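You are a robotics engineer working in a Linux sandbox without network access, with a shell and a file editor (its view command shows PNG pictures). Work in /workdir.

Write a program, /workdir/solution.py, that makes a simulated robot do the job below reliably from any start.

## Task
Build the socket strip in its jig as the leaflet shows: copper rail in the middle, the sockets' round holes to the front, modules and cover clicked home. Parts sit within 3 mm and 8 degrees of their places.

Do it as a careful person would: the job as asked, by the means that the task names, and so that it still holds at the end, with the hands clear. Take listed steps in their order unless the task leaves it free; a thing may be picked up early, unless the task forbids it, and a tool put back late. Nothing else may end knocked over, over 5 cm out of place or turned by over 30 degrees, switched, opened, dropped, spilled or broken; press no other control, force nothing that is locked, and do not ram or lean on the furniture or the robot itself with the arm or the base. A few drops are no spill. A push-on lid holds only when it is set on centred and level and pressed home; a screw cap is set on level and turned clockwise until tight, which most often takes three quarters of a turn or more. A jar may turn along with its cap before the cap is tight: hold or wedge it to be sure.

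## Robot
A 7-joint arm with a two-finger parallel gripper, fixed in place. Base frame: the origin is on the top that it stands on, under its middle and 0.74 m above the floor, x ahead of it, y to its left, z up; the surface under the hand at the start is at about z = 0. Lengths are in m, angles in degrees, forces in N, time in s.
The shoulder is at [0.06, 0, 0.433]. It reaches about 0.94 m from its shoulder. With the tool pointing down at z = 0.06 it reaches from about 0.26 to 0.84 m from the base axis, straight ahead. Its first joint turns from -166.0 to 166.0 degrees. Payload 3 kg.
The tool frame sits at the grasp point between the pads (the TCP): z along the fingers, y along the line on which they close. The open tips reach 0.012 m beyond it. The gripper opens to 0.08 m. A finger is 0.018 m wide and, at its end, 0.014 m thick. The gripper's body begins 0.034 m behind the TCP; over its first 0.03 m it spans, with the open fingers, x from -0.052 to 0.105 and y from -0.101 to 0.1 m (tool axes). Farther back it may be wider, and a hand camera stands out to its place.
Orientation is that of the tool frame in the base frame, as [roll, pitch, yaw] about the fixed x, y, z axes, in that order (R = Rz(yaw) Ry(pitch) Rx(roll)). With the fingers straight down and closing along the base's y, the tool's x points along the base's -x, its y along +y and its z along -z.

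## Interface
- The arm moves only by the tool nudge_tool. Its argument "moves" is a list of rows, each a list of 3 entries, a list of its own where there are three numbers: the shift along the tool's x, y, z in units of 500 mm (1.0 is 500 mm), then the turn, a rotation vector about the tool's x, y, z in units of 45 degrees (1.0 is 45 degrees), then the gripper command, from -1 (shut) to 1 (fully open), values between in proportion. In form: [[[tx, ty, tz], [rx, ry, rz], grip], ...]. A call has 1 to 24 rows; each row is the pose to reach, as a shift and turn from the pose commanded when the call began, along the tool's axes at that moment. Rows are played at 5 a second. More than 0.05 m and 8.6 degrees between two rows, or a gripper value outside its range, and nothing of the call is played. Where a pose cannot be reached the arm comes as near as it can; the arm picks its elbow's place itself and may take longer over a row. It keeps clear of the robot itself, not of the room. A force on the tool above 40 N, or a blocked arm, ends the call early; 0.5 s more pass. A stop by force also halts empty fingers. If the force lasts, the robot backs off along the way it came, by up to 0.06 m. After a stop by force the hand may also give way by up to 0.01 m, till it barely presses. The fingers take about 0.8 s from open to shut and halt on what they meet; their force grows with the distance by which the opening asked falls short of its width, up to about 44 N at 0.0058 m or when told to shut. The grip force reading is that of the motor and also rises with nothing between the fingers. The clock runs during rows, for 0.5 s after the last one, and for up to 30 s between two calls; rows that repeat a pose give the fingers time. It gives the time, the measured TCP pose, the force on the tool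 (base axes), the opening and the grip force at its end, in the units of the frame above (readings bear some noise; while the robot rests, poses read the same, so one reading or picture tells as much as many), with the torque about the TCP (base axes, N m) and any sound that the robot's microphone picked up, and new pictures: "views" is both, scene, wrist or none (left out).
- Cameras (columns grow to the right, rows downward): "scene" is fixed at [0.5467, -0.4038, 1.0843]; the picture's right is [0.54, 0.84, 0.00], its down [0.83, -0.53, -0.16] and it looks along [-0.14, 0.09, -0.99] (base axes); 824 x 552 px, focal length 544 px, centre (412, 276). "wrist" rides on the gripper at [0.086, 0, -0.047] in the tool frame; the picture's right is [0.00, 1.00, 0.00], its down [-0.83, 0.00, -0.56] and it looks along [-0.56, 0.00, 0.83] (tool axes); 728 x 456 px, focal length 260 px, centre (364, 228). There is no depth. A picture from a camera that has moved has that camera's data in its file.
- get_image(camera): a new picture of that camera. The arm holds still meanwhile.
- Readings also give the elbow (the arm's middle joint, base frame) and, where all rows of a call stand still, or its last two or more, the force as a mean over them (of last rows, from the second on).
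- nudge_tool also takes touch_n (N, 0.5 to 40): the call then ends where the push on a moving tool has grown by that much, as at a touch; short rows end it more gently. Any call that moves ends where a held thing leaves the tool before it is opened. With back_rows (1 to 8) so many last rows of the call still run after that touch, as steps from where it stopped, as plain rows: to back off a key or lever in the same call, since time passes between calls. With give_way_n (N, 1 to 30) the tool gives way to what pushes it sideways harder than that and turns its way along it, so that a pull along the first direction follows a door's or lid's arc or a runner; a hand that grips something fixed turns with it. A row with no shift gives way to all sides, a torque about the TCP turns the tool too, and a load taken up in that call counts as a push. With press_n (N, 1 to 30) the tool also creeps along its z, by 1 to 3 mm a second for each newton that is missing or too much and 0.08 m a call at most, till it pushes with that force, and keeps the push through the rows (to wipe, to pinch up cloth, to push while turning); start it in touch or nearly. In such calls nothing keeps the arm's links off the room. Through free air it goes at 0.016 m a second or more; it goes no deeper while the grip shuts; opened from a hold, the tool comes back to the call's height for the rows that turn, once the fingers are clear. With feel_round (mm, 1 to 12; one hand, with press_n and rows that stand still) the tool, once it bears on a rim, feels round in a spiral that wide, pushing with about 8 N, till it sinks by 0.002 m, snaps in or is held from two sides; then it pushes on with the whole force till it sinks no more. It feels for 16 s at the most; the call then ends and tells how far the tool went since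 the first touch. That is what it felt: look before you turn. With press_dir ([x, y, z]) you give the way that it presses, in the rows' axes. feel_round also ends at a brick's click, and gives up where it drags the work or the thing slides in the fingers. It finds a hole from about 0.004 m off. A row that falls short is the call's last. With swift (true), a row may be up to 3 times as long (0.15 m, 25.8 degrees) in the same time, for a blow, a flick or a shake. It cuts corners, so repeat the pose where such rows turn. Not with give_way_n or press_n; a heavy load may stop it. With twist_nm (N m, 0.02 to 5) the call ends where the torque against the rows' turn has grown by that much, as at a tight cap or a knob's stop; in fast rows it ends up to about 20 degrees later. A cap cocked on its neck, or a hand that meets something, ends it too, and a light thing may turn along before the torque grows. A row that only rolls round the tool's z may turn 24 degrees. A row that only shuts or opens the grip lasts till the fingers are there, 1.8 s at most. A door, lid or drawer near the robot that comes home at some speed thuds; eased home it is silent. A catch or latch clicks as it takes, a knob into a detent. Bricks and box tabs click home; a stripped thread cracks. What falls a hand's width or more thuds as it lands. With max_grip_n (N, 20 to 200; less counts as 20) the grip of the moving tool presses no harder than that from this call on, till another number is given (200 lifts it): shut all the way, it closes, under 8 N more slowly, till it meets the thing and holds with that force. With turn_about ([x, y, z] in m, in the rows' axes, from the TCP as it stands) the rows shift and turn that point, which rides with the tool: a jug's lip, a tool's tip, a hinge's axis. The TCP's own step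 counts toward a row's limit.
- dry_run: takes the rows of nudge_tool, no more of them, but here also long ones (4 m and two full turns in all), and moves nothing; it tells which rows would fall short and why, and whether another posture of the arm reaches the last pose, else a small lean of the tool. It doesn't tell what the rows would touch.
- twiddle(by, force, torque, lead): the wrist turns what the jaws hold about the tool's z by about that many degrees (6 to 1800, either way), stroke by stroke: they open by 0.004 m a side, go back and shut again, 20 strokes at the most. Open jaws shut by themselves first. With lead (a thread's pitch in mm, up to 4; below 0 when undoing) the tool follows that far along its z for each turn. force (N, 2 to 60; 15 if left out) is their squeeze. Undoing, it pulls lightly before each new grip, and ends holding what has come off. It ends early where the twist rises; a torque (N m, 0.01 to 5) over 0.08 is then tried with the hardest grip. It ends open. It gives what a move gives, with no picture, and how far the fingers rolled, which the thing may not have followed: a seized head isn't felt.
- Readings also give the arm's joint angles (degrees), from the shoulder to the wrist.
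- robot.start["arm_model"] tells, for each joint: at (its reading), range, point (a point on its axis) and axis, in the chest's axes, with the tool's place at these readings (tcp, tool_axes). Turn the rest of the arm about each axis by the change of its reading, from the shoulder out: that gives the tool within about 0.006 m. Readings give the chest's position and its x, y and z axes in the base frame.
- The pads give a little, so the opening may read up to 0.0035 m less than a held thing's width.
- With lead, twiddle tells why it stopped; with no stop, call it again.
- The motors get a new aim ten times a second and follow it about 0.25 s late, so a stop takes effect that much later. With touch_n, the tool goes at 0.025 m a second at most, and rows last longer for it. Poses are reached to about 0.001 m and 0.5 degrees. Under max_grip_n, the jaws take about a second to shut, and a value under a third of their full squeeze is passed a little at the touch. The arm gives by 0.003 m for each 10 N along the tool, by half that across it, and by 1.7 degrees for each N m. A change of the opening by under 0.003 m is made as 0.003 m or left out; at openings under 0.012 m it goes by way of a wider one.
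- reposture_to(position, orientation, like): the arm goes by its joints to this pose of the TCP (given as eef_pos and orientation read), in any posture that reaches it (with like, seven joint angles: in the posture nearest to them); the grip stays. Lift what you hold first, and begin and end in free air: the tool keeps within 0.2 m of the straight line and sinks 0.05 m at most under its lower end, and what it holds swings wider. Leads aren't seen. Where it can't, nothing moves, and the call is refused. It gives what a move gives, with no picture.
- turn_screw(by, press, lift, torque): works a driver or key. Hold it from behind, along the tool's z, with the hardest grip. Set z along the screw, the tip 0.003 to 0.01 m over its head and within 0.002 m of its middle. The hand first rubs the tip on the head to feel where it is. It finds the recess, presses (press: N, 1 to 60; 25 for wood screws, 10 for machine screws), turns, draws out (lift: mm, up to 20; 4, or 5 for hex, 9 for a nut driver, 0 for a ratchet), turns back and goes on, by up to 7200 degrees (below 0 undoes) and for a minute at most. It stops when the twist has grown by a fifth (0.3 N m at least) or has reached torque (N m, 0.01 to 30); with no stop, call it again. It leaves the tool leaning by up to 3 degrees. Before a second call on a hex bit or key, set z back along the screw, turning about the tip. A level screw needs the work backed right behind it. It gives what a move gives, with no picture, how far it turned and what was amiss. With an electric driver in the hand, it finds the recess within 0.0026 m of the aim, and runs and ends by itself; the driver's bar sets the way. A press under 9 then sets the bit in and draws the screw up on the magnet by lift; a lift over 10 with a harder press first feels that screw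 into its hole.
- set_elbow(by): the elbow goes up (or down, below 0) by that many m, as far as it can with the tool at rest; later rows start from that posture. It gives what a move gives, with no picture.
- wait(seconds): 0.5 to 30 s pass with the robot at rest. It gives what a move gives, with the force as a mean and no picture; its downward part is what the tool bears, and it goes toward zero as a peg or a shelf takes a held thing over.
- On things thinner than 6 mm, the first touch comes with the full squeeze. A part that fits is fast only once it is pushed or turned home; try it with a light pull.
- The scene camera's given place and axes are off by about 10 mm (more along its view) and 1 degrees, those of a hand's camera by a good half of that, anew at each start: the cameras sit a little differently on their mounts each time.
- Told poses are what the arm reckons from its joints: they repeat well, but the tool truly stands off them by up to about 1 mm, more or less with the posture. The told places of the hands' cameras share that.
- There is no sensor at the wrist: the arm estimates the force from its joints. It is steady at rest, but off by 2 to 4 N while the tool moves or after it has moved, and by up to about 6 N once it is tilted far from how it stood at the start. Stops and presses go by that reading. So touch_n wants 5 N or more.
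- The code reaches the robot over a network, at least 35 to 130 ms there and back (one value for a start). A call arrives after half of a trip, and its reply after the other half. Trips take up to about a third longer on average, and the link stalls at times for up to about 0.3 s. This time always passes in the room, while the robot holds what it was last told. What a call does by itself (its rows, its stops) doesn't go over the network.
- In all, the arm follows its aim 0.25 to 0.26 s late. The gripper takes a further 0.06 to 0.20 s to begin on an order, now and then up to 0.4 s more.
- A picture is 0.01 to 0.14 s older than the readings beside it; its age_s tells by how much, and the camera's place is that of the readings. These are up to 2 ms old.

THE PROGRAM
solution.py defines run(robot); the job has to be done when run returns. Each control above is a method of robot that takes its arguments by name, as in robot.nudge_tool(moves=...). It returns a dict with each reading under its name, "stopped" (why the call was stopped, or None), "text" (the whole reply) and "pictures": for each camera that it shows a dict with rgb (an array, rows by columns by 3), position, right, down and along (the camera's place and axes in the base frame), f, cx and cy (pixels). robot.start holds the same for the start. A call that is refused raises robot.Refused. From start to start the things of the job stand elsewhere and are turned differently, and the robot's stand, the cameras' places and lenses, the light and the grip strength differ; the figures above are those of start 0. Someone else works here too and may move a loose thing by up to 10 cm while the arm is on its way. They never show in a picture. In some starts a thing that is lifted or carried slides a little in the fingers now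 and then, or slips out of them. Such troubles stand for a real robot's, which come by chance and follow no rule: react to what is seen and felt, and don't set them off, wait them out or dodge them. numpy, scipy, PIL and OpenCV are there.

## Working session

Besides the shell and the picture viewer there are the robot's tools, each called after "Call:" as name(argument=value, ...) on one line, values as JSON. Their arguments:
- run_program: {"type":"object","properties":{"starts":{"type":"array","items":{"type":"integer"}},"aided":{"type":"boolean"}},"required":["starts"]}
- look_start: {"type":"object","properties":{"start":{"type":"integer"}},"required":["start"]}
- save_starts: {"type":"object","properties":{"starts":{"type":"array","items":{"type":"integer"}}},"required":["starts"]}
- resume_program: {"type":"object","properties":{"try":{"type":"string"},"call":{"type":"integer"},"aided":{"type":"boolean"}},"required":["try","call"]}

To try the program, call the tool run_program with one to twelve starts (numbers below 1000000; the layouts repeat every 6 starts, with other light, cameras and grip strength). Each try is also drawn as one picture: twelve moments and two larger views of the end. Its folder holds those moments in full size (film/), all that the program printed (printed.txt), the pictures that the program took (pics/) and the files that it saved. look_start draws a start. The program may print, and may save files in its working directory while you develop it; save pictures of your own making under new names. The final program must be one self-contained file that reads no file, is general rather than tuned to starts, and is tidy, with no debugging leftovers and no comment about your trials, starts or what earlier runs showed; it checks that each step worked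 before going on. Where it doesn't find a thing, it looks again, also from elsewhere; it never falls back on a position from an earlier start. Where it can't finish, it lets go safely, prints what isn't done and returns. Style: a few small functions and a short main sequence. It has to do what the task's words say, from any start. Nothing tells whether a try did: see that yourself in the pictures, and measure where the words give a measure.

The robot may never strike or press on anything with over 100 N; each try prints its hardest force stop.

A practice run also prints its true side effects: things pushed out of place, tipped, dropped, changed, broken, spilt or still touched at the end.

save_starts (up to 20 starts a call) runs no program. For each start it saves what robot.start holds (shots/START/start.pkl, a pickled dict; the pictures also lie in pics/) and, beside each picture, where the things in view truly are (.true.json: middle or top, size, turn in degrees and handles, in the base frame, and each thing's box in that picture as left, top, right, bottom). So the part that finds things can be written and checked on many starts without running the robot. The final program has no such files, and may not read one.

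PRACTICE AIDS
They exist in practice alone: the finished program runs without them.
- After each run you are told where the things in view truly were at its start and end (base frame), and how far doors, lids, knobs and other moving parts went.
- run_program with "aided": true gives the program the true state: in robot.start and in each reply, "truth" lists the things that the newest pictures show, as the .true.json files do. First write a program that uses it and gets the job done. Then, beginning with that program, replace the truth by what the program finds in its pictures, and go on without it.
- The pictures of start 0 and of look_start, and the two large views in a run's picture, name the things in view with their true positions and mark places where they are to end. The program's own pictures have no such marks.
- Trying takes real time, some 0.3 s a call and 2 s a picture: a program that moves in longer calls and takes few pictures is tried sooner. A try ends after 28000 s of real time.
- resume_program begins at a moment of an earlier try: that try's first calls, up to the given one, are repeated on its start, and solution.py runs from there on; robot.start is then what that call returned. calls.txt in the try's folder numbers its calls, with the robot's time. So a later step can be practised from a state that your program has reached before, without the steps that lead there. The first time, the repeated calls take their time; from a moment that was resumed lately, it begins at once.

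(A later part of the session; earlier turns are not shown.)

```bash
cd /workdir; cat src/c_view.py src/d_search.py
```

```text
# ---------------------------------------------------------------- pictures and pose fitting

CAMERA = shift(0.086, 0, -0.047) @ turn(y=-34.23) @ turn(z=90)
OPPONENT = np.float32([[1 / 3, 1 / 3, 1 / 3], [0.8, -0.8, 0], [0.4, 0.4, -0.8]])


def nudged(pose, change):
    """A pose changed along and about its own axes (mm and degrees)."""
    return pose @ shift(*change[:3] * MM) @ turn(*change[3:])


def fingers(opening, tips=13):
    """The boxes that the two fingers fill, in the tool's frame."""
    half_open = opening / 2 / MM
    return np.array([box(-half, half, side * (half_open + inner), side * (half_open + outer), z0, z1)
                     for side in SIDES for half, inner, outer, z0, z1 in ((10, 0, 15, -9, tips), (12, 1, 22, -22, -9),
                                                        (13, 1, 30, -60, -22))]) * MM


def hidden(points, eye, solids, pose):
    """Which points lie behind one of the boxes as seen from the eye."""
    start = apply(inverse(pose), points)[:, None]
    ray = apply(inverse(pose), eye) - start + 1e-12
    near, far = np.sort([(solids[:, 0] + 0.3 * MM - start) / ray, (solids[:, 1] - 0.3 * MM - start) / ray], axis=0)
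    return (np.maximum(near.max(axis=2), 0) < np.minimum(far.min(axis=2), 1)).any(axis=1)


class View:
    """A picture of the wrist camera. mount is the correction of the camera's told pose."""

    def __init__(self, picture, opening, mount):
        self.rgb = picture["rgb"].astype(np.float32)
        self.colour = cv2.GaussianBlur(self.rgb @ OPPONENT.T, (0, 0), 0.6)
        self.focal, self.centre = picture["f"], np.array([picture["cx"], picture["cy"]]) - 0.5
        self.told = shift(*picture["position"])
        axes = np.transpose([picture[axis] for axis in ("right", "down", "along")])
        self.told[:3, :3] = Rotation.from_matrix(axes).as_matrix()
        self.tool = self.told @ inverse(CAMERA)
        self.opening, self.mount = opening, mount

    @property
    def camera(self):
        return nudged(self.told, self.mount)

    def project(self, points):
        local = apply(inverse(self.camera), points)
        return local[..., :2] / np.maximum(local[..., 2:], 1e-3) * self.focal + self.centre

    def on_level(self, pixels, z):
        """The points at height z that these pixels show."""
        camera, flat = self.camera, (np.asarray(pixels) - self.centre) / self.focal
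        rays = flat @ camera[:3, :2].T + camera[:3, 2]
        return camera[:3, 3] + rays * (z - camera[2, 3]) / np.minimum(rays[..., 2:], -1e-3)

    def sees(self, points, things=(), margin=4):
        pixels = self.project(points)
        seen = ((pixels > margin) & (pixels < 2 * self.centre - margin)).all(axis=1)
        for solids, pose in [(fingers(self.opening), self.tool), *things]:
            if seen.any():
                seen[seen] = ~hidden(points[seen], self.camera[:3, 3], solids, pose)
        return seen

    def edges(self, points, tangents, bright, reach):
        """Looks for an edge within reach pixels of each point. Gives the edges' places,
        their normals, and weights from 0 to 1 that grow with the contrast."""
        pixels = self.project(points)
        along = unit(self.project(points + tangents * 1e-4) - pixels)
        normals = along[:, ::-1] * [1, -1]
        steps = np.arange(-reach - 1, reach + 1.25, 0.5)
        line = pixels[:, None] + normals[:, None] * steps[:, None]
        profile = sum(cv2.remap(self.colour, np.float32(line + along[:, None] * side), None, cv2.INTER_CUBIC,
                                borderMode=cv2.BORDER_REPLICATE) for side in (-1.2, 0, 1.2)) / 3
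        slope = profile[:, 2:] - profile[:, :-2]
        strength = np.linalg.norm(slope, axis=2)
        strength = np.where(bright[:, None] * slope[..., 0] < 0, 0, strength)
        before, middle, after = strength[:, :-2], strength[:, 1:-1], strength[:, 2:]
        peaks = (middle >= before) & (middle > after)
        best = np.argmax(peaks * np.sqrt(middle) / (1 + (steps[2:-2] / reach) ** 2), axis=1)
        before, middle, after, peak = (a[np.arange(len(best)), best] for a in (before, middle, after, peaks))
        offset = steps[2:-2][best] + 0.25 * peak * (before - after) / np.minimum(before + after - 2 * middle, -1e-6)
        return pixels + normals * offset[:, None], normals, peak * middle ** 2 / (middle ** 2 + 6 ** 2)


def fit(shape, pose, views, freedom, things=(), reaches=(6, 4, 2.5, 1.5, 1.5), axes=None, calibrate=False):
    """Moves a shape's edges onto those in the views. freedom is the expected error of the pose
    (3 x mm, 3 x degrees); things are the (boxes, pose) that may hide it. With calibrate, the
    camera's mount is corrected too. Gives the pose and the share of its edges that were found."""
    spread = np.r_[freedom, [8, 8, 8, 1, 1, 1] if calibrate else []] + 1e-6
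    change, mount, share = np.zeros(len(spread)), views[0].mount.copy(), 0.0

    frame = shift(*pose[:3, 3])
    frame[:3, :3] = np.eye(3) if axes is None else axes[:3, :3]
    local = inverse(frame) @ pose

    def misses(change, matches):
        if calibrate:
            views[0].mount[:] = mount + change[6:]
        moved = nudged(frame, change[:6]) @ local
        return np.concatenate([((view.project(apply(moved, points)) - places) * normals).sum(axis=1)
                               for view, points, places, normals, _ in matches])

    for reach in reaches:
        moved, matches = nudged(frame, change[:6]) @ local, []
        points, tangents = apply(moved, shape.points), shape.tangents @ moved[:3, :3].T
        for view in views:
            seen = view.sees(points, [(shape.solids, moved), *things])
            if seen.any():
                matches.append((view, shape.points[seen],
                                *view.edges(points[seen], tangents[seen], shape.bright[seen], reach)))
        if sum(len(match[1]) for match in matches) < 12:
            return pose, 0.0
        contrast, base = np.concatenate([match[4] for match in matches]), misses(change, matches)
        slopes = np.array([(misses(change + step, matches) - base) / 0.01 for step in np.eye(len(spread)) * 0.01]).T
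        step = np.zeros(len(spread))
        for scale in (reach, reach / 2, reach / 3, reach / 3):
            weights = contrast / (1 + ((base + slopes @ step) / scale) ** 2) / reach ** 2
            step = -np.linalg.solve(slopes.T * weights @ slopes + np.diag(spread ** -2),
                                    slopes.T * weights @ base + change / spread ** 2)
        change = change + step
        share = np.mean(contrast * np.exp(-misses(change, matches) ** 2))
    return nudged(frame, change[:6]) @ local, share


# ---------------------------------------------------------------- finding things

ON_TABLE, ANYHOW = (8, 8, 0, 0, 0, 4), (8, 8, 4, 2, 2, 4)


def blurred(image, sigma):
    return cv2.GaussianBlur(np.float32(image), (0, 0), sigma)


def tint(rgb):
    """A colour apart from its brightness."""
    level = np.log(rgb + 5)
    return level - level.mean(axis=-1, keepdims=True)


def painted(view, kind):
    """Which pixels have the colour of a kind of thing."""
    hue, tolerance, palest, richest, darkest, lightest = PAINTS[kind]
    hues, saturations, values = cv2.split(cv2.cvtColor(blurred(view.rgb, 0.7), cv2.COLOR_RGB2HSV))
    values /= np.median(values)
    return ((np.abs((hues - hue + 180) % 360 - 180) <= tolerance) & (saturations >= palest) & (saturations <= richest)
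            & (values >= darkest) & (values <= lightest))


def grain(view, sigma, things, level):
    """Strength and direction of the edges round each pixel, as the square of a complex number.
    The edges of the fingers and of known things that stand above a level are left out."""
    across, down = (cv2.Sobel(view.colour, cv2.CV_32F, *axis, scale=1 / 8) for axis in ((1, 0), (0, 1)))
    field = ((down - 1j * across) ** 2).sum(axis=2) / ((across ** 2 + down ** 2).sum(axis=2) + 4 ** 2)
    coarse = np.mgrid[2:field.shape[1]:4, 2:field.shape[0]:4].T
    free = view.sees(view.on_level(coarse.reshape(-1, 2), level + MM), things, margin=0).reshape(coarse.shape[:2])
    field *= cv2.erode(cv2.resize(np.float32(free), field.shape[::-1]), np.ones((3, 3)))
    return np.pad(blurred(field.real, sigma) + 1j * blurred(field.imag, sigma), 1)


def agreement(view, field, points, tangents):
    """How well each row of edge points follows the edges in a picture."""
    pixels = view.project(points)
    along = (view.project(points + tangents * MM) - pixels) @ [1, -1j]
    columns, rows = np.clip(pixels + 1.5, 0, np.array(field.shape[::-1]) - 1).astype(int).transpose(2, 0, 1)
    return (field[rows, columns] * np.exp(2j * np.angle(along))).real.mean(axis=1)


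def slid_to_end(view, pose):
    """A held rail's pose, slid along it to where its colour ends against the grey shell; its long edges don't tell that."""
    side = np.sign(apply(inverse(pose), view.camera[:3, 3])[0])
    places = np.arange(65, 135, 0.1)
    places = places[view.sees(apply(pose, np.outer(places, [side * MM, 0, 0])), margin=1)]
    foot = np.array([view.project(apply(pose @ shift(y=y * MM), np.outer(places, [side * MM, 0, 0]))) for y in (-1, 0, 1)])
    red, _, blue = cv2.remap(blurred(view.rgb, 0.8), np.float32(foot), None, cv2.INTER_CUBIC).mean(axis=0).T
    warmth = np.log((red + 10) / (blue + 10))
    rough = places[np.argmax(np.cumsum(np.clip(warmth - np.median(warmth[-30:]) - 0.2, -0.15, 0.15)))]
    end = places[np.argmin(np.gradient(red - blue) * (np.abs(places - rough) < 1))]
    return pose @ shift((end - 97.5) * side * MM)


class Thing:
    """form is the thing's kind, except for a rail that lies on its side."""

    def __init__(self, kind, pose):
        self.kind, self.form, self.pose = kind, kind, pose
        self.in_hand = self.origin = None
        self.seated = self.lost = self.hunted = False

    @property
    def shape(self):
        return SHAPES[self.form]


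class Scene:
    """The things that have been found, the colour of the table under them, and the share
    of a thing's edges that has to be seen in this light for it to count as found."""

    def __init__(self):
        self.things, self.vacant, self.bench, self.enough = [], [], None, 0.4

    def all(self, kind):
        return [thing for thing in self.things if thing.kind == kind]

    def solids(self, *left_out):
        return [(STAND, np.eye(4))] + [(thing.shape.solids, thing.pose) for thing in self.things
                                       if thing not in left_out and not thing.lost]

    def spots(self, view, thing, anchor, pitch, radius):
        """Places near a thing's last one that have its colour, with table round about."""
        breadth = np.ptp(thing.shape.solids[0], axis=0)[:2].min() * view.focal / (view.camera[2, 3] - anchor[2])
        bare = np.zeros(view.rgb.shape[:2], bool)
        if self.bench is not None:
            bare = np.linalg.norm(tint(blurred(view.rgb, 1)) - self.bench, axis=2) < 0.08
        likely = blurred(painted(view, thing.kind) & ~bare, max(0.3 * breadth, pitch / 2))[::pitch, ::pitch] > 0.15
        if self.bench is not None and not thing.lost:
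            likely &= blurred(bare[::pitch, ::pitch], max(breadth, 10) / pitch) > 0.1
        spots = view.on_level(np.argwhere(likely)[:, ::-1] * pitch, anchor[2])
        spots = spots[np.linalg.norm((spots - thing.pose[:3, 3])[:, :2], axis=1) < radius]
        return spots[view.sees(spots, self.solids(thing))]

    def guesses(self, view, thing, rest, radius, count=4):
        """The poses, lying in one way on the table, that agree best with a picture."""
        shape, body = thing.shape, thing.shape.solids[0]
        anchor = apply(rest, np.r_[body.mean(axis=0)[:2], body[1, 2]])
        pitch = int(max(2, np.linalg.norm(np.ptp(shape.bounds, axis=0)) * view.focal / view.camera[2, 3] / 45))
        spots = self.spots(view, thing, anchor, pitch, radius)
        if not len(spots):
            return []
        shown = ~hidden(shape.points, apply(inverse(rest), [0, 0, 1]), shape.solids, np.eye(4))
        swing = 45 if thing.kind == "leaflet" else 180
        turns = np.array([turn(z=yaw_of(thing.pose) + yaw) @ shift(*-anchor) @ rest for yaw in range(-swing, swing, 5)])
        points = np.array([apply(pose, shape.points[shown]) for pose in turns])
        tangents = shape.tangents[shown] @ turns[:, :3, :3].transpose(0, 2, 1)
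        field = grain(view, 0.7 * pitch, self.solids(thing), rest[2, 3])
        pairs = np.indices((len(spots), len(turns))).reshape(2, -1).T
        for samples, kept in ((16, 8000), (160, 2000)):
            some = np.linspace(0, shown.sum() - 1, samples).astype(int)
            scores = [agreement(view, field, spots[spot, None] + points[:, some][yaw], tangents[:, some][yaw])
                      for spot, yaw in (part.T for part in np.array_split(pairs, len(pairs) * samples // 10 ** 5 + 1))]
            pairs = pairs[np.argsort(-np.concatenate(scores))[:kept]]
        poses = []
        while len(pairs) and len(poses) < count:
            spot, yaw = pairs[0]
            poses.append(shift(*spots[spot]) @ turns[yaw])
            apart = np.linalg.norm(spots[pairs[:, 0]] - spots[spot], axis=1) > 0.3 * np.ptp(shape.bounds, axis=0)[:2].min()
            pairs = pairs[apart | ((pairs[:, 1] - yaw + 3) % 36 > 6)]
        return poses

    def shine(self, rail, pose, metal, views):
        """The share of a rail's length that shows a metal's colour where no other thing accounts for it."""
        spine = apply(pose, np.linspace([-0.09, 0, 0], [0.09, 0, 0]) + [0, 0, 0.85 * rail.shape.bounds[1, 2]])
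        others = [(solids + np.outer(SIDES, [0, 2.5, 1]) * MM, frame) for solids, frame in self.solids(rail)]
        pixels = [view.project(spine[view.sees(spine, others)]).astype(int).T for view in views]
        coloured = sum(painted(view, metal)[rows, columns].sum() for view, (columns, rows) in zip(views, pixels))
        return coloured / max(1, sum(view.sees(spine).sum() for view in views))

    def plausible(self, thing, pose, views):
        """Whether a thing can lie at a pose; a lost rail mustn't be taken for one of the others."""
        if gap(thing.shape.solids, pose, self.solids(thing)) < -4 * MM:
            return False
        return not (thing.lost and thing.kind in RAILS) or self.shine(thing, pose, thing.kind, views) > 0.25

    def best_fit(self, thing, poses, views, freedom=ON_TABLE):
        """Fits a thing from several poses, then from the winner's twins. Gives the best pose and its share."""
        def best(starts):
            fits = [fit(thing.shape, start, views, freedom, self.solids(thing)) for start in starts]
            fits.sort(key=lambda result: -result[1])
            return next((result for result in fits if self.plausible(thing, result[0], views)), (thing.pose, 0.0))

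        pose, share = best(poses)
        if share > 0.25:
            pose, share = best([pose] + [pose @ twin for twin in TWINS.get(thing.form, ())])
        if thing.form in TWO_WAY and pose[:3, 0] @ thing.pose[:3, 0] < 0:
            pose = pose @ turn(z=180)
        return pose, share

    def find(self, thing, views, radius):
        """Looks for a thing within a radius of its pose, and corrects the pose if it is found."""
        for view in views:
            guesses = self.guesses(view, thing, RESTS.get(thing.kind, np.eye(4)), radius)
            guesses = [fit(thing.shape, guess, [view], ON_TABLE)[0] for guess in guesses]
            pose, share = self.best_fit(thing, guesses + [thing.pose] * (thing in self.things), views)
            if share > self.enough * (1.35 if thing.kind == "leaflet" else 1):
                thing.pose = pose
                return True
        return False

    def recover(self, thing, views):
        """Looks for a lost thing; it may have fallen onto others, and onto its side."""
        tumbles, levels = (TUMBLES, (0, 11)) if thing.kind in MODULES else (TUMBLES[:1], (0, 7, 13, 20))
        results = []
        for thing.form in (thing.kind, FLAT) if thing.kind in RAILS else (thing.kind,):
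            rests = [shift(z=level * MM) @ thing.shape.resting(tumble) for tumble in tumbles for level in levels]
            guesses = [guess for rest in rests for guess in self.guesses(views[0], thing, rest, 0.4)]
            results.append((*self.best_fit(thing, guesses, views, ANYHOW), thing.form))
        pose, share, thing.form = max(results, key=lambda result: result[1])
        if share > self.enough:
            thing.pose, thing.lost = pose, False
        return not thing.lost

    def learn_bench(self, view, jig):
        """Takes the table's colour from a band round the jig."""
        band = apply(jig.pose, Shape(jig.shape.solids, outline(440, 130, -8)).points)
        columns, rows = view.project(band[view.sees(band)]).astype(int).T
        self.bench = np.median(tint(view.rgb[rows, columns]), axis=0)
```

```bash
cd /workdir; cat src/e_plan.py src/f_arm.py
```

```text
# ---------------------------------------------------------------- reach and room

HAND = np.array([box(-35, 35, -100, 100, -100, -37), box(-53, 107, -19, 19, -85, -34), block(92, 92, -250, -100)]) * MM
TABLE = (np.array([block(4000, 4000, -100, 0)]) * MM, np.eye(4))
HOVER = 45 * MM
EASY = 14
EASES = (None, (12, 0), (12, 5))
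TIPPED = shift(0, 5 * MM, -7.7 * MM)
DETOURS = ((0, 0), (20, 0), (45, 0), (80, 0), (0, 60), (130, 0), (25, 120), (200, 0), (80, 160), (280, 0))


def raised(pose, height):
    return shift(z=height) @ pose


def backed(pose, distance=HOVER):
    return pose @ shift(z=-distance)


def station(frame, x, y, z, heading, pitch):
    """The tool's pose that puts the camera at a point of a frame."""
    pose = frame @ turn(z=heading) @ DOWN @ turn(y=pitch)
    pose[:3, 3] = apply(frame, [x, y, z]) - pose[:3, :3] @ CAMERA[:3, 3]
    return pose


class Chain:
    """The arm's joints."""

    def __init__(self, start):
        model = start["arm_model"]
        self.zero, self.axes = np.array(model["at"]), unit(np.array(model["axis"]))
        self.points = np.add(model["point"], start["chest position"])
        self.tip = shift(*np.add(model["tcp"], start["chest position"]))
        self.tip[:3, :3] = Rotation.from_matrix(np.transpose(model["tool_axes"])).as_matrix()
        self.low, self.high = (np.array(model["range"]) + [5, -5]).T
        self.low[2:5], self.high[2:5] = (-40, 38, -100), (40, 171, 100)

    def links(self, joints):
        steps = [shift(*point) @ turn(*axis * angle) @ shift(*-point)
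                 for point, axis, angle in zip(self.points, self.axes, joints - self.zero)]
        return list(itertools.accumulate(steps, np.matmul))

    def tool(self, joints):
        return self.links(joints)[-1] @ self.tip

    def forearm(self, joints):
        """Boxes round the forearm and the wrist."""
        links = self.links(joints)
        elbow, wrist, motor = apply(links[3], self.points[3]), *apply(links[5], self.points[5] + np.outer([0, 0.08], self.axes[5]))
        centres = np.linspace([elbow, elbow], [wrist, motor], 5).reshape(-1, 3)
        return centres[:, None] + np.array([[-55], [55]]) * MM

    def solve(self, goal, seed=None):
        """The joints for a pose of the tool, with the elbow up, or None."""
        if seed is None:
            bearing = np.degrees(np.arctan2(goal[1, 3], goal[0, 3] - self.points[0, 0]))
            seed = [bearing, 20, 0, 125, 0, 30, (bearing - yaw_of(goal) + 45) % 360 - 225]

        def misses(joints):
            error = self.tool(joints) - goal
            return np.r_[error[:3, 3] / MM, error[:3, :3].ravel() * 200, 0.02 * joints[2:5:2]]

        result = least_squares(misses, np.clip(seed, self.low + 1, self.high - 1), bounds=(self.low, self.high), max_nfev=40)
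        return result.x if np.abs(result.fun[:12]).max() < 0.5 else None


class Grasp:
    """A way to hold a part. pose is the tool's, in the part's frame, as the fingers shut; held is the
    same once the part is lifted, and release as it is let go at its seat."""

    def __init__(self, kind, heading, pitch, roll, offset, height=None):
        body, twist = SHAPES[kind].solids[0], abs((heading + 45) % 90 - 45)
        level = turn(z=heading) @ shift(-offset * MM, 0, (height or GRIP_HEIGHTS[kind]) * MM) @ DOWN @ turn(y=pitch)
        self.pose = level @ shift(z=10 * MM) @ turn(x=roll) @ shift(z=-10 * MM)
        self.heading = heading
        self.held = level if kind in RAILS else self.pose
        self.release = raised(self.held, 5.3 * MM * (kind in RAILS))
        self.width = 2 * np.abs(apply(inverse(level), corners_of(body))[:, 1]).max()
        self.opening = min(self.width + (7 if kind == FLAT else 12.5) * MM, 80 * MM)
        self.cost = abs(pitch) / 2 + 2 * abs(roll) + 1.5 * twist + abs(offset) / 2 + (heading != 180)


@functools.cache
def seating_grasps(kind):
    """Grasps across a part, with the hand nearly upright. A rail is held off its middle, so
    that the camera sees its end, and it rolls into line with the pads as they shut."""
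    rolls = (0, 5, -5, 10, -10, 14, -14, 18, -18, 22, -22) if kind in RAILS else (0,)
    offsets = (-28,) if kind in RAILS else (0, 30, -30, 60, -60) if kind in ("shell", "cover") else (0,)
    return [Grasp(kind, *way) for way in itertools.product((0, 180), (0, 8, -8, 15), rolls, offsets)]


def righting_grasp(kind, heading, pitch, depth):
    """A grasp from any slant that has the fingertips some depth inside the module's nearest edge."""
    half = np.ptp(SHAPES[kind].solids[0], axis=0)[[heading // 90 % 2, 2]] / 2 / MM
    back, core = turn(y=-pitch)[::2, 2], np.maximum(half - depth, 0)
    x, z = np.clip(40 * back, -core, core) + 12 * back
    grasp = Grasp(kind, heading, pitch, 0, -x, half[1] + z)
    grasp.cost = 140 - 5 * depth
    return grasp


@functools.cache
def fetching_grasps(form, upright):
    """Grasps that are good enough to bring a part out of a tight place, or to turn one that has fallen over."""
    if form == FLAT:
        ways = itertools.product((0, 180), [0], (0, 12, -12, 22, -22), (35, -35, 50, -50, 65, -65, 80, -80, 95, -95))
    elif form not in MODULES:
        ways = []
    elif upright:
        offsets = (0, np.ptp(SHAPES[form].solids[0], axis=0).min() / MM / 3)
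        ways = itertools.product(range(0, 360, 15), (0, -10, 15, 25, 35, 45, 55), (0, 10, -10, 20, -20), offsets)
    else:
        return [righting_grasp(form, *way) for way in itertools.product(range(0, 360, 90), range(-175, 180, 10), (6, 10, 15))]
    return [Grasp(form, *way) for way in ways]


def eased(shape, pose, grasp, tilt, lift):
    """Where a part can be let go to end at a pose on the table: tilted so that the hand stands more upright, and lifted."""
    axis = unit(np.cross((pose @ grasp.held)[:3, 2], [0, 0, -1])) @ pose[:3, :3]
    return raised(shape.resting(pose @ turn(*axis * tilt)), lift * MM)


class Planner:
    """Chooses grasps and routes that the arm can reach and that keep it clear of things."""

    def __init__(self, chain, scene):
        self.chain, self.scene, self.margin = chain, scene, 2.5 * MM

    def room(self, tool, opening, obstacles, approach=0.0):
        """The gap round the hand at a pose, and on the last stretch of its way there."""
        hand = np.concatenate([HAND, fingers(opening, tips=10)])
        hand[:, 0, 2] -= approach
        return gap(hand, tool, [TABLE, *obstacles])

    def arm_room(self, joints):
        return gap(self.chain.forearm(joints), np.eye(4), [(leaflet.shape.solids, leaflet.pose)
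                                                           for leaflet in self.scene.all("leaflet")])

    def grasp_room(self, part, pose, hold, opening):
        return self.room(pose @ hold, opening, [*self.scene.solids(part), (part.shape.solids, pose)], HOVER)

    def strain(self, tool):
        """How awkward the arm stands at a pose and on the way in; infinite where it can't get there."""
        postures = []
        for pose in (tool, backed(tool)):
            postures.append(self.chain.solve(pose))
            if postures[-1] is None or self.arm_room(postures[-1]) < 0:
                return np.inf
        slack = np.minimum(postures - self.chain.low, self.chain.high - postures)
        return np.abs(postures)[:, 2:5:2].mean() / 3 + 2 * max(0, 8 - slack.min())

    def allows(self, part, pose, hold, opening, slack=0.0, strain=np.inf):
        return self.grasp_room(part, pose, hold, opening) > self.margin - slack and self.strain(pose @ hold) < strain

    def picks(self, part, pose, choice, worst=np.inf):
        """The grasps that can take a part lying at a pose, the best first."""
        rooms = [self.grasp_room(part, pose, grasp.pose, grasp.opening) for grasp in choice]
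        queue = sorted((choice[i].cost - 6 * min(room / MM, 6), i, False) for i, room in enumerate(rooms) if room > self.margin)
        while queue:
            cost, i, solved = heapq.heappop(queue)
            if solved:
                yield choice[i]
            elif (strain := self.strain(pose @ choice[i].pose)) < worst:
                heapq.heappush(queue, (cost + strain, i, True))

    def vacancies(self, part, tumbles):
        """Free places on the table for a part that lies in one of these ways."""
        poses = [part.shape.resting(place @ turn(z=yaw) @ tumble)
                 for place in self.scene.vacant for yaw in (0, 90, -90, 180) for tumble in tumbles]
        return [pose for pose in poses if gap(part.shape.solids, pose, self.scene.solids(part)) > 8 * MM]

    def ledges(self, rail):
        """Places on the edge of the jig's plate, over which a flat rail tips upright."""
        spots = [(x, 48.5) for x in range(175, 100, -15)], [(0, 201.2), (15, 201.2), (30, 201.2)]
        poses = [self.scene.all("jig")[0].pose @ turn(z=yaw) @ shift(x * side * MM, y * MM)
                 for yaw in (0, 180, 90, 270) for x, y in spots[yaw % 180 > 0] for side in SIDES]
        return [pose for pose in poses if gap(rail.shape.solids, pose @ TIPPED @ shift(y=4 * MM), self.scene.solids(rail)) > 3 * MM]

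    def mover(self, part, targets, onward, eases=EASES):
        """Gives a function that plans to put a part down at one of the targets from which it can be taken onward."""
        useful = functools.cache(lambda i: onward(targets[i]))

        def plan(origin):
            for grasp in self.picks(part, origin, fetching_grasps(part.form, origin[2, 2] > 0.95)):
                for ease, (i, target) in itertools.product(eases, enumerate(targets)):
                    release = eased(part.shape, target, grasp, *ease) if ease else target
                    if self.allows(part, release, grasp.held, grasp.opening, strain=EASY) and useful(i):
                        return grasp, (release, target)
            return None
        return plan

    def plan(self, part, origin, seat):
        """A grasp for a part lying at origin. If that grasp can't seat it, also a stopover: the poses in
        which the part is let go and comes to rest, to be taken anew. None where it can't be taken."""
        seats = functools.cache(lambda grasp: self.allows(part, seat, grasp.release, grasp.opening, strain=EASY))

        def direct(pose):
            return next(((grasp, None) for grasp in self.picks(part, pose, seating_grasps(part.kind), EASY) if seats(grasp)), None)

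        clear = self.mover(part, self.vacancies(part, TUMBLES[:1]), direct)
        if part.form == FLAT:
            return self.mover(part, self.ledges(part), lambda pose: direct(pose @ TIPPED), [None])(origin) or clear(origin)
        plan = direct(origin) or clear(origin)
        return plan if plan or origin[2, 2] > 0.95 else self.mover(part, self.vacancies(part, ON_SIDE), clear)(origin)

    def drag(self, rail, seat):
        """Poses of the shut fingers that slide a rail along, then aside, until there is room to take it; or None.
        No stroke leads away from the arm's base, as the fingers would dig in."""
        others, level = self.scene.solids(rail), shift(*rail.pose[:2, 3]) @ turn(z=yaw_of(rail.pose))
        tight = min(gap(rail.shape.solids, raised(rail.pose, 1.5 * MM), others), 0) - 0.5 * MM
        top = apply(rail.pose, corners_of(rail.shape.bounds))[:, 2].max()
        presses = [level @ shift(x * MM, y * MM, top + 14 * MM) @ turn(z=heading) @ DOWN
                   for x in (0, 40, -40) for y in (0, 6, -6, 11, -11) for heading in (90, 270, 180)]
        outward = unit(level[:2, 3] - self.chain.points[0, :2]) @ level[:2, :2]
        slides = itertools.product((0, 30, -30, 55, -55, 80, -80, 120, -120, 170, -170),
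                                   (0, 4, -4, 9, -9, 16, -16, 30, -30), (0, 3, -3, 6, -6))
        slides = [slide for slide in slides if any(slide[:2]) and (np.sign(slide[:2]) * outward).max() < 0.55]
        for x, y, yaw in sorted(slides, key=lambda slide: np.abs(slide) @ [1, 1, 4]):
            steps = [level @ shift(x * MM * along, y * MM * aside) @ turn(z=yaw * aside) @ inverse(level)
                     for along, aside in ((0, 0), (1 / 3, 0), (2 / 3, 0), (1, 0), (1, 0.5), (1, 1))]
            if any(gap(rail.shape.solids, raised(step @ rail.pose, 1.5 * MM), others) < tight for step in steps):
                continue
            paths = ([step @ press for step in steps] for press in presses)
            paths = (path for path in paths if all(self.room(raised(pose, -2 * MM), 0, others) > 0.5 * MM for pose in path))
            if self.plan(rail, steps[-1] @ shift(z=rail.pose[2, 3]) @ level, seat):
                if path := next((path for path in paths if self.strain(path[0]) < EASY), None):
                    return path[0], path[3], path[5]
        return None

    def clear(self, start, end, opening, load, margin):
        """Whether hand, load and arm keep a margin on the way between two postures."""
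        obstacles = self.scene.solids(load)
        for joints in np.linspace(start, end, int(np.abs(end - start) @ [0.6, 0.6, 0.3, 0.4, 0.2, 0.2, 0.2]) + 2):
            tool = self.chain.tool(joints)
            if (self.room(tool, opening, obstacles) < margin or self.arm_room(joints) < 0
                    or load and gap(load.shape.solids, tool @ load.in_hand, obstacles) < margin):
                return False
        return True

    def route(self, start, goal, opening, load):
        """Postures that lead to a pose by the least detour up and away from the leaflet; None if there is no way."""
        end = self.chain.solve(goal)
        if end is None:
            return None
        away = sum(unit(leaflet.pose[:3, 2] * [1, 1, 0]) for leaflet in self.scene.all("leaflet")) + np.zeros(3)

        @functools.cache
        def aside(side, up, out):
            joints = (start, end)[side]
            if up + out == 0:
                return joints
            moved = self.chain.solve(shift(*away * out * MM) @ raised(self.chain.tool(joints), up * MM), joints)
            return moved if moved is not None and self.clear(joints, moved, opening, load, MM) else None

        detours = sorted(itertools.product(DETOURS, DETOURS), key=np.sum)
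        for margin, (leave, arrive) in itertools.product((14, 7, 3), detours):
            first, last = aside(0, *leave), aside(1, *arrive)
            if first is not None and last is not None and self.clear(first, last, opening, load, margin * MM):
                swing = np.linspace(first, last, int(abs(last - first)[0] / 45) + 2)[1:]
                return [first] * any(leave) + list(swing) + [end] * any(arrive)
        return None


# ---------------------------------------------------------------- the arm

class Mishap(Exception):
    """A step went wrong and can be tried again."""


class Arm:
    """Moves the tool. Its poses are those that go with the wrist camera's told place."""

    def __init__(self, robot):
        self.robot, self.reply, self.opening = robot, robot.start, robot.start["width"]
        self.chain, self.mount, self.bias = Chain(robot.start), np.zeros(6), np.zeros(3)
        self.aim, self.snapped, self.emptied = self.pose, False, False

    @property
    def pose(self):
        pose = shift(*self.bias + self.reply["eef_pos"])
        pose[:3, :3] = Rotation.from_euler("xyz", self.reply["orientation"], degrees=True).as_matrix()
        return pose

    @property
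    def joints(self):
        return np.array(self.reply["joint angles"])

    @property
    def width(self):
        return self.reply["width"]

    def note(self, reply):
        self.reply = reply
        self.snapped |= "snap" in str(reply.get("heard"))
        self.emptied |= "left the tool" in str(reply["stopped"])

    def move(self, goal, step=0.04, rest=0, **options):
        """Goes straight to a pose. Tells whether it got there without a stop."""
        change = inverse(self.aim) @ goal
        along, about = change[:3, 3], turn_of(change)
        count = min(22, 1 + int(max(np.linalg.norm(along) / step, np.linalg.norm(about) / 8)))
        grip = float(np.clip(self.opening / 0.04 - 1, -1, 1))
        rows = [[list(along * share / 0.5), list(about * share / 45), grip] for share in np.linspace(0, 1, count + 1)[1:]]
        self.note(self.robot.nudge_tool(moves=rows + rows[-1:] * rest, **options))
        arrived = not self.reply["stopped"] and not any("reach" in key for key in self.reply)
        self.aim = goal if arrived else self.pose
        return arrived

    def settle(self, goal, **options):
        """Goes to a pose, then makes up for what the joints fall short by."""
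        arrived = self.move(goal, rest=1, **options)
        for _ in range(3):
            miss = (self.pose - goal)[:3, 3] * [1, 1, 0]
            if not arrived or np.linalg.norm(miss) < 0.5 * MM:
                break
            self.aim = shift(*0.7 * miss) @ goal
            arrived = self.move(goal, rest=1)
        return arrived

    def grip(self, opening):
        self.opening = opening
        self.move(self.aim, rest=2)

    def swing(self, joints):
        """Goes by the joints to a posture, or in short straight moves if that is refused. Tells whether it got there."""
        goal = self.chain.tool(joints)
        angles = Rotation.from_matrix(goal[:3, :3]).as_euler("xyz", degrees=True)
        try:
            self.note(self.robot.reposture_to(position=list(goal[:3, 3]), orientation=list(angles), like=list(joints)))
        except self.robot.Refused:
            path = np.linspace(self.joints, joints, 2 + int(np.abs(joints - self.joints).max() / 15))[1:]
            return all(self.move(self.chain.tool(posture)) for posture in path)
        self.aim = self.pose
        return not self.reply["stopped"]

    def look(self):
        view = View(self.robot.get_image(camera="wrist")["pictures"]["wrist"], self.width, self.mount)
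        self.bias, self.aim = view.tool[:3, 3] - self.reply["eef_pos"], view.tool
        return view
```

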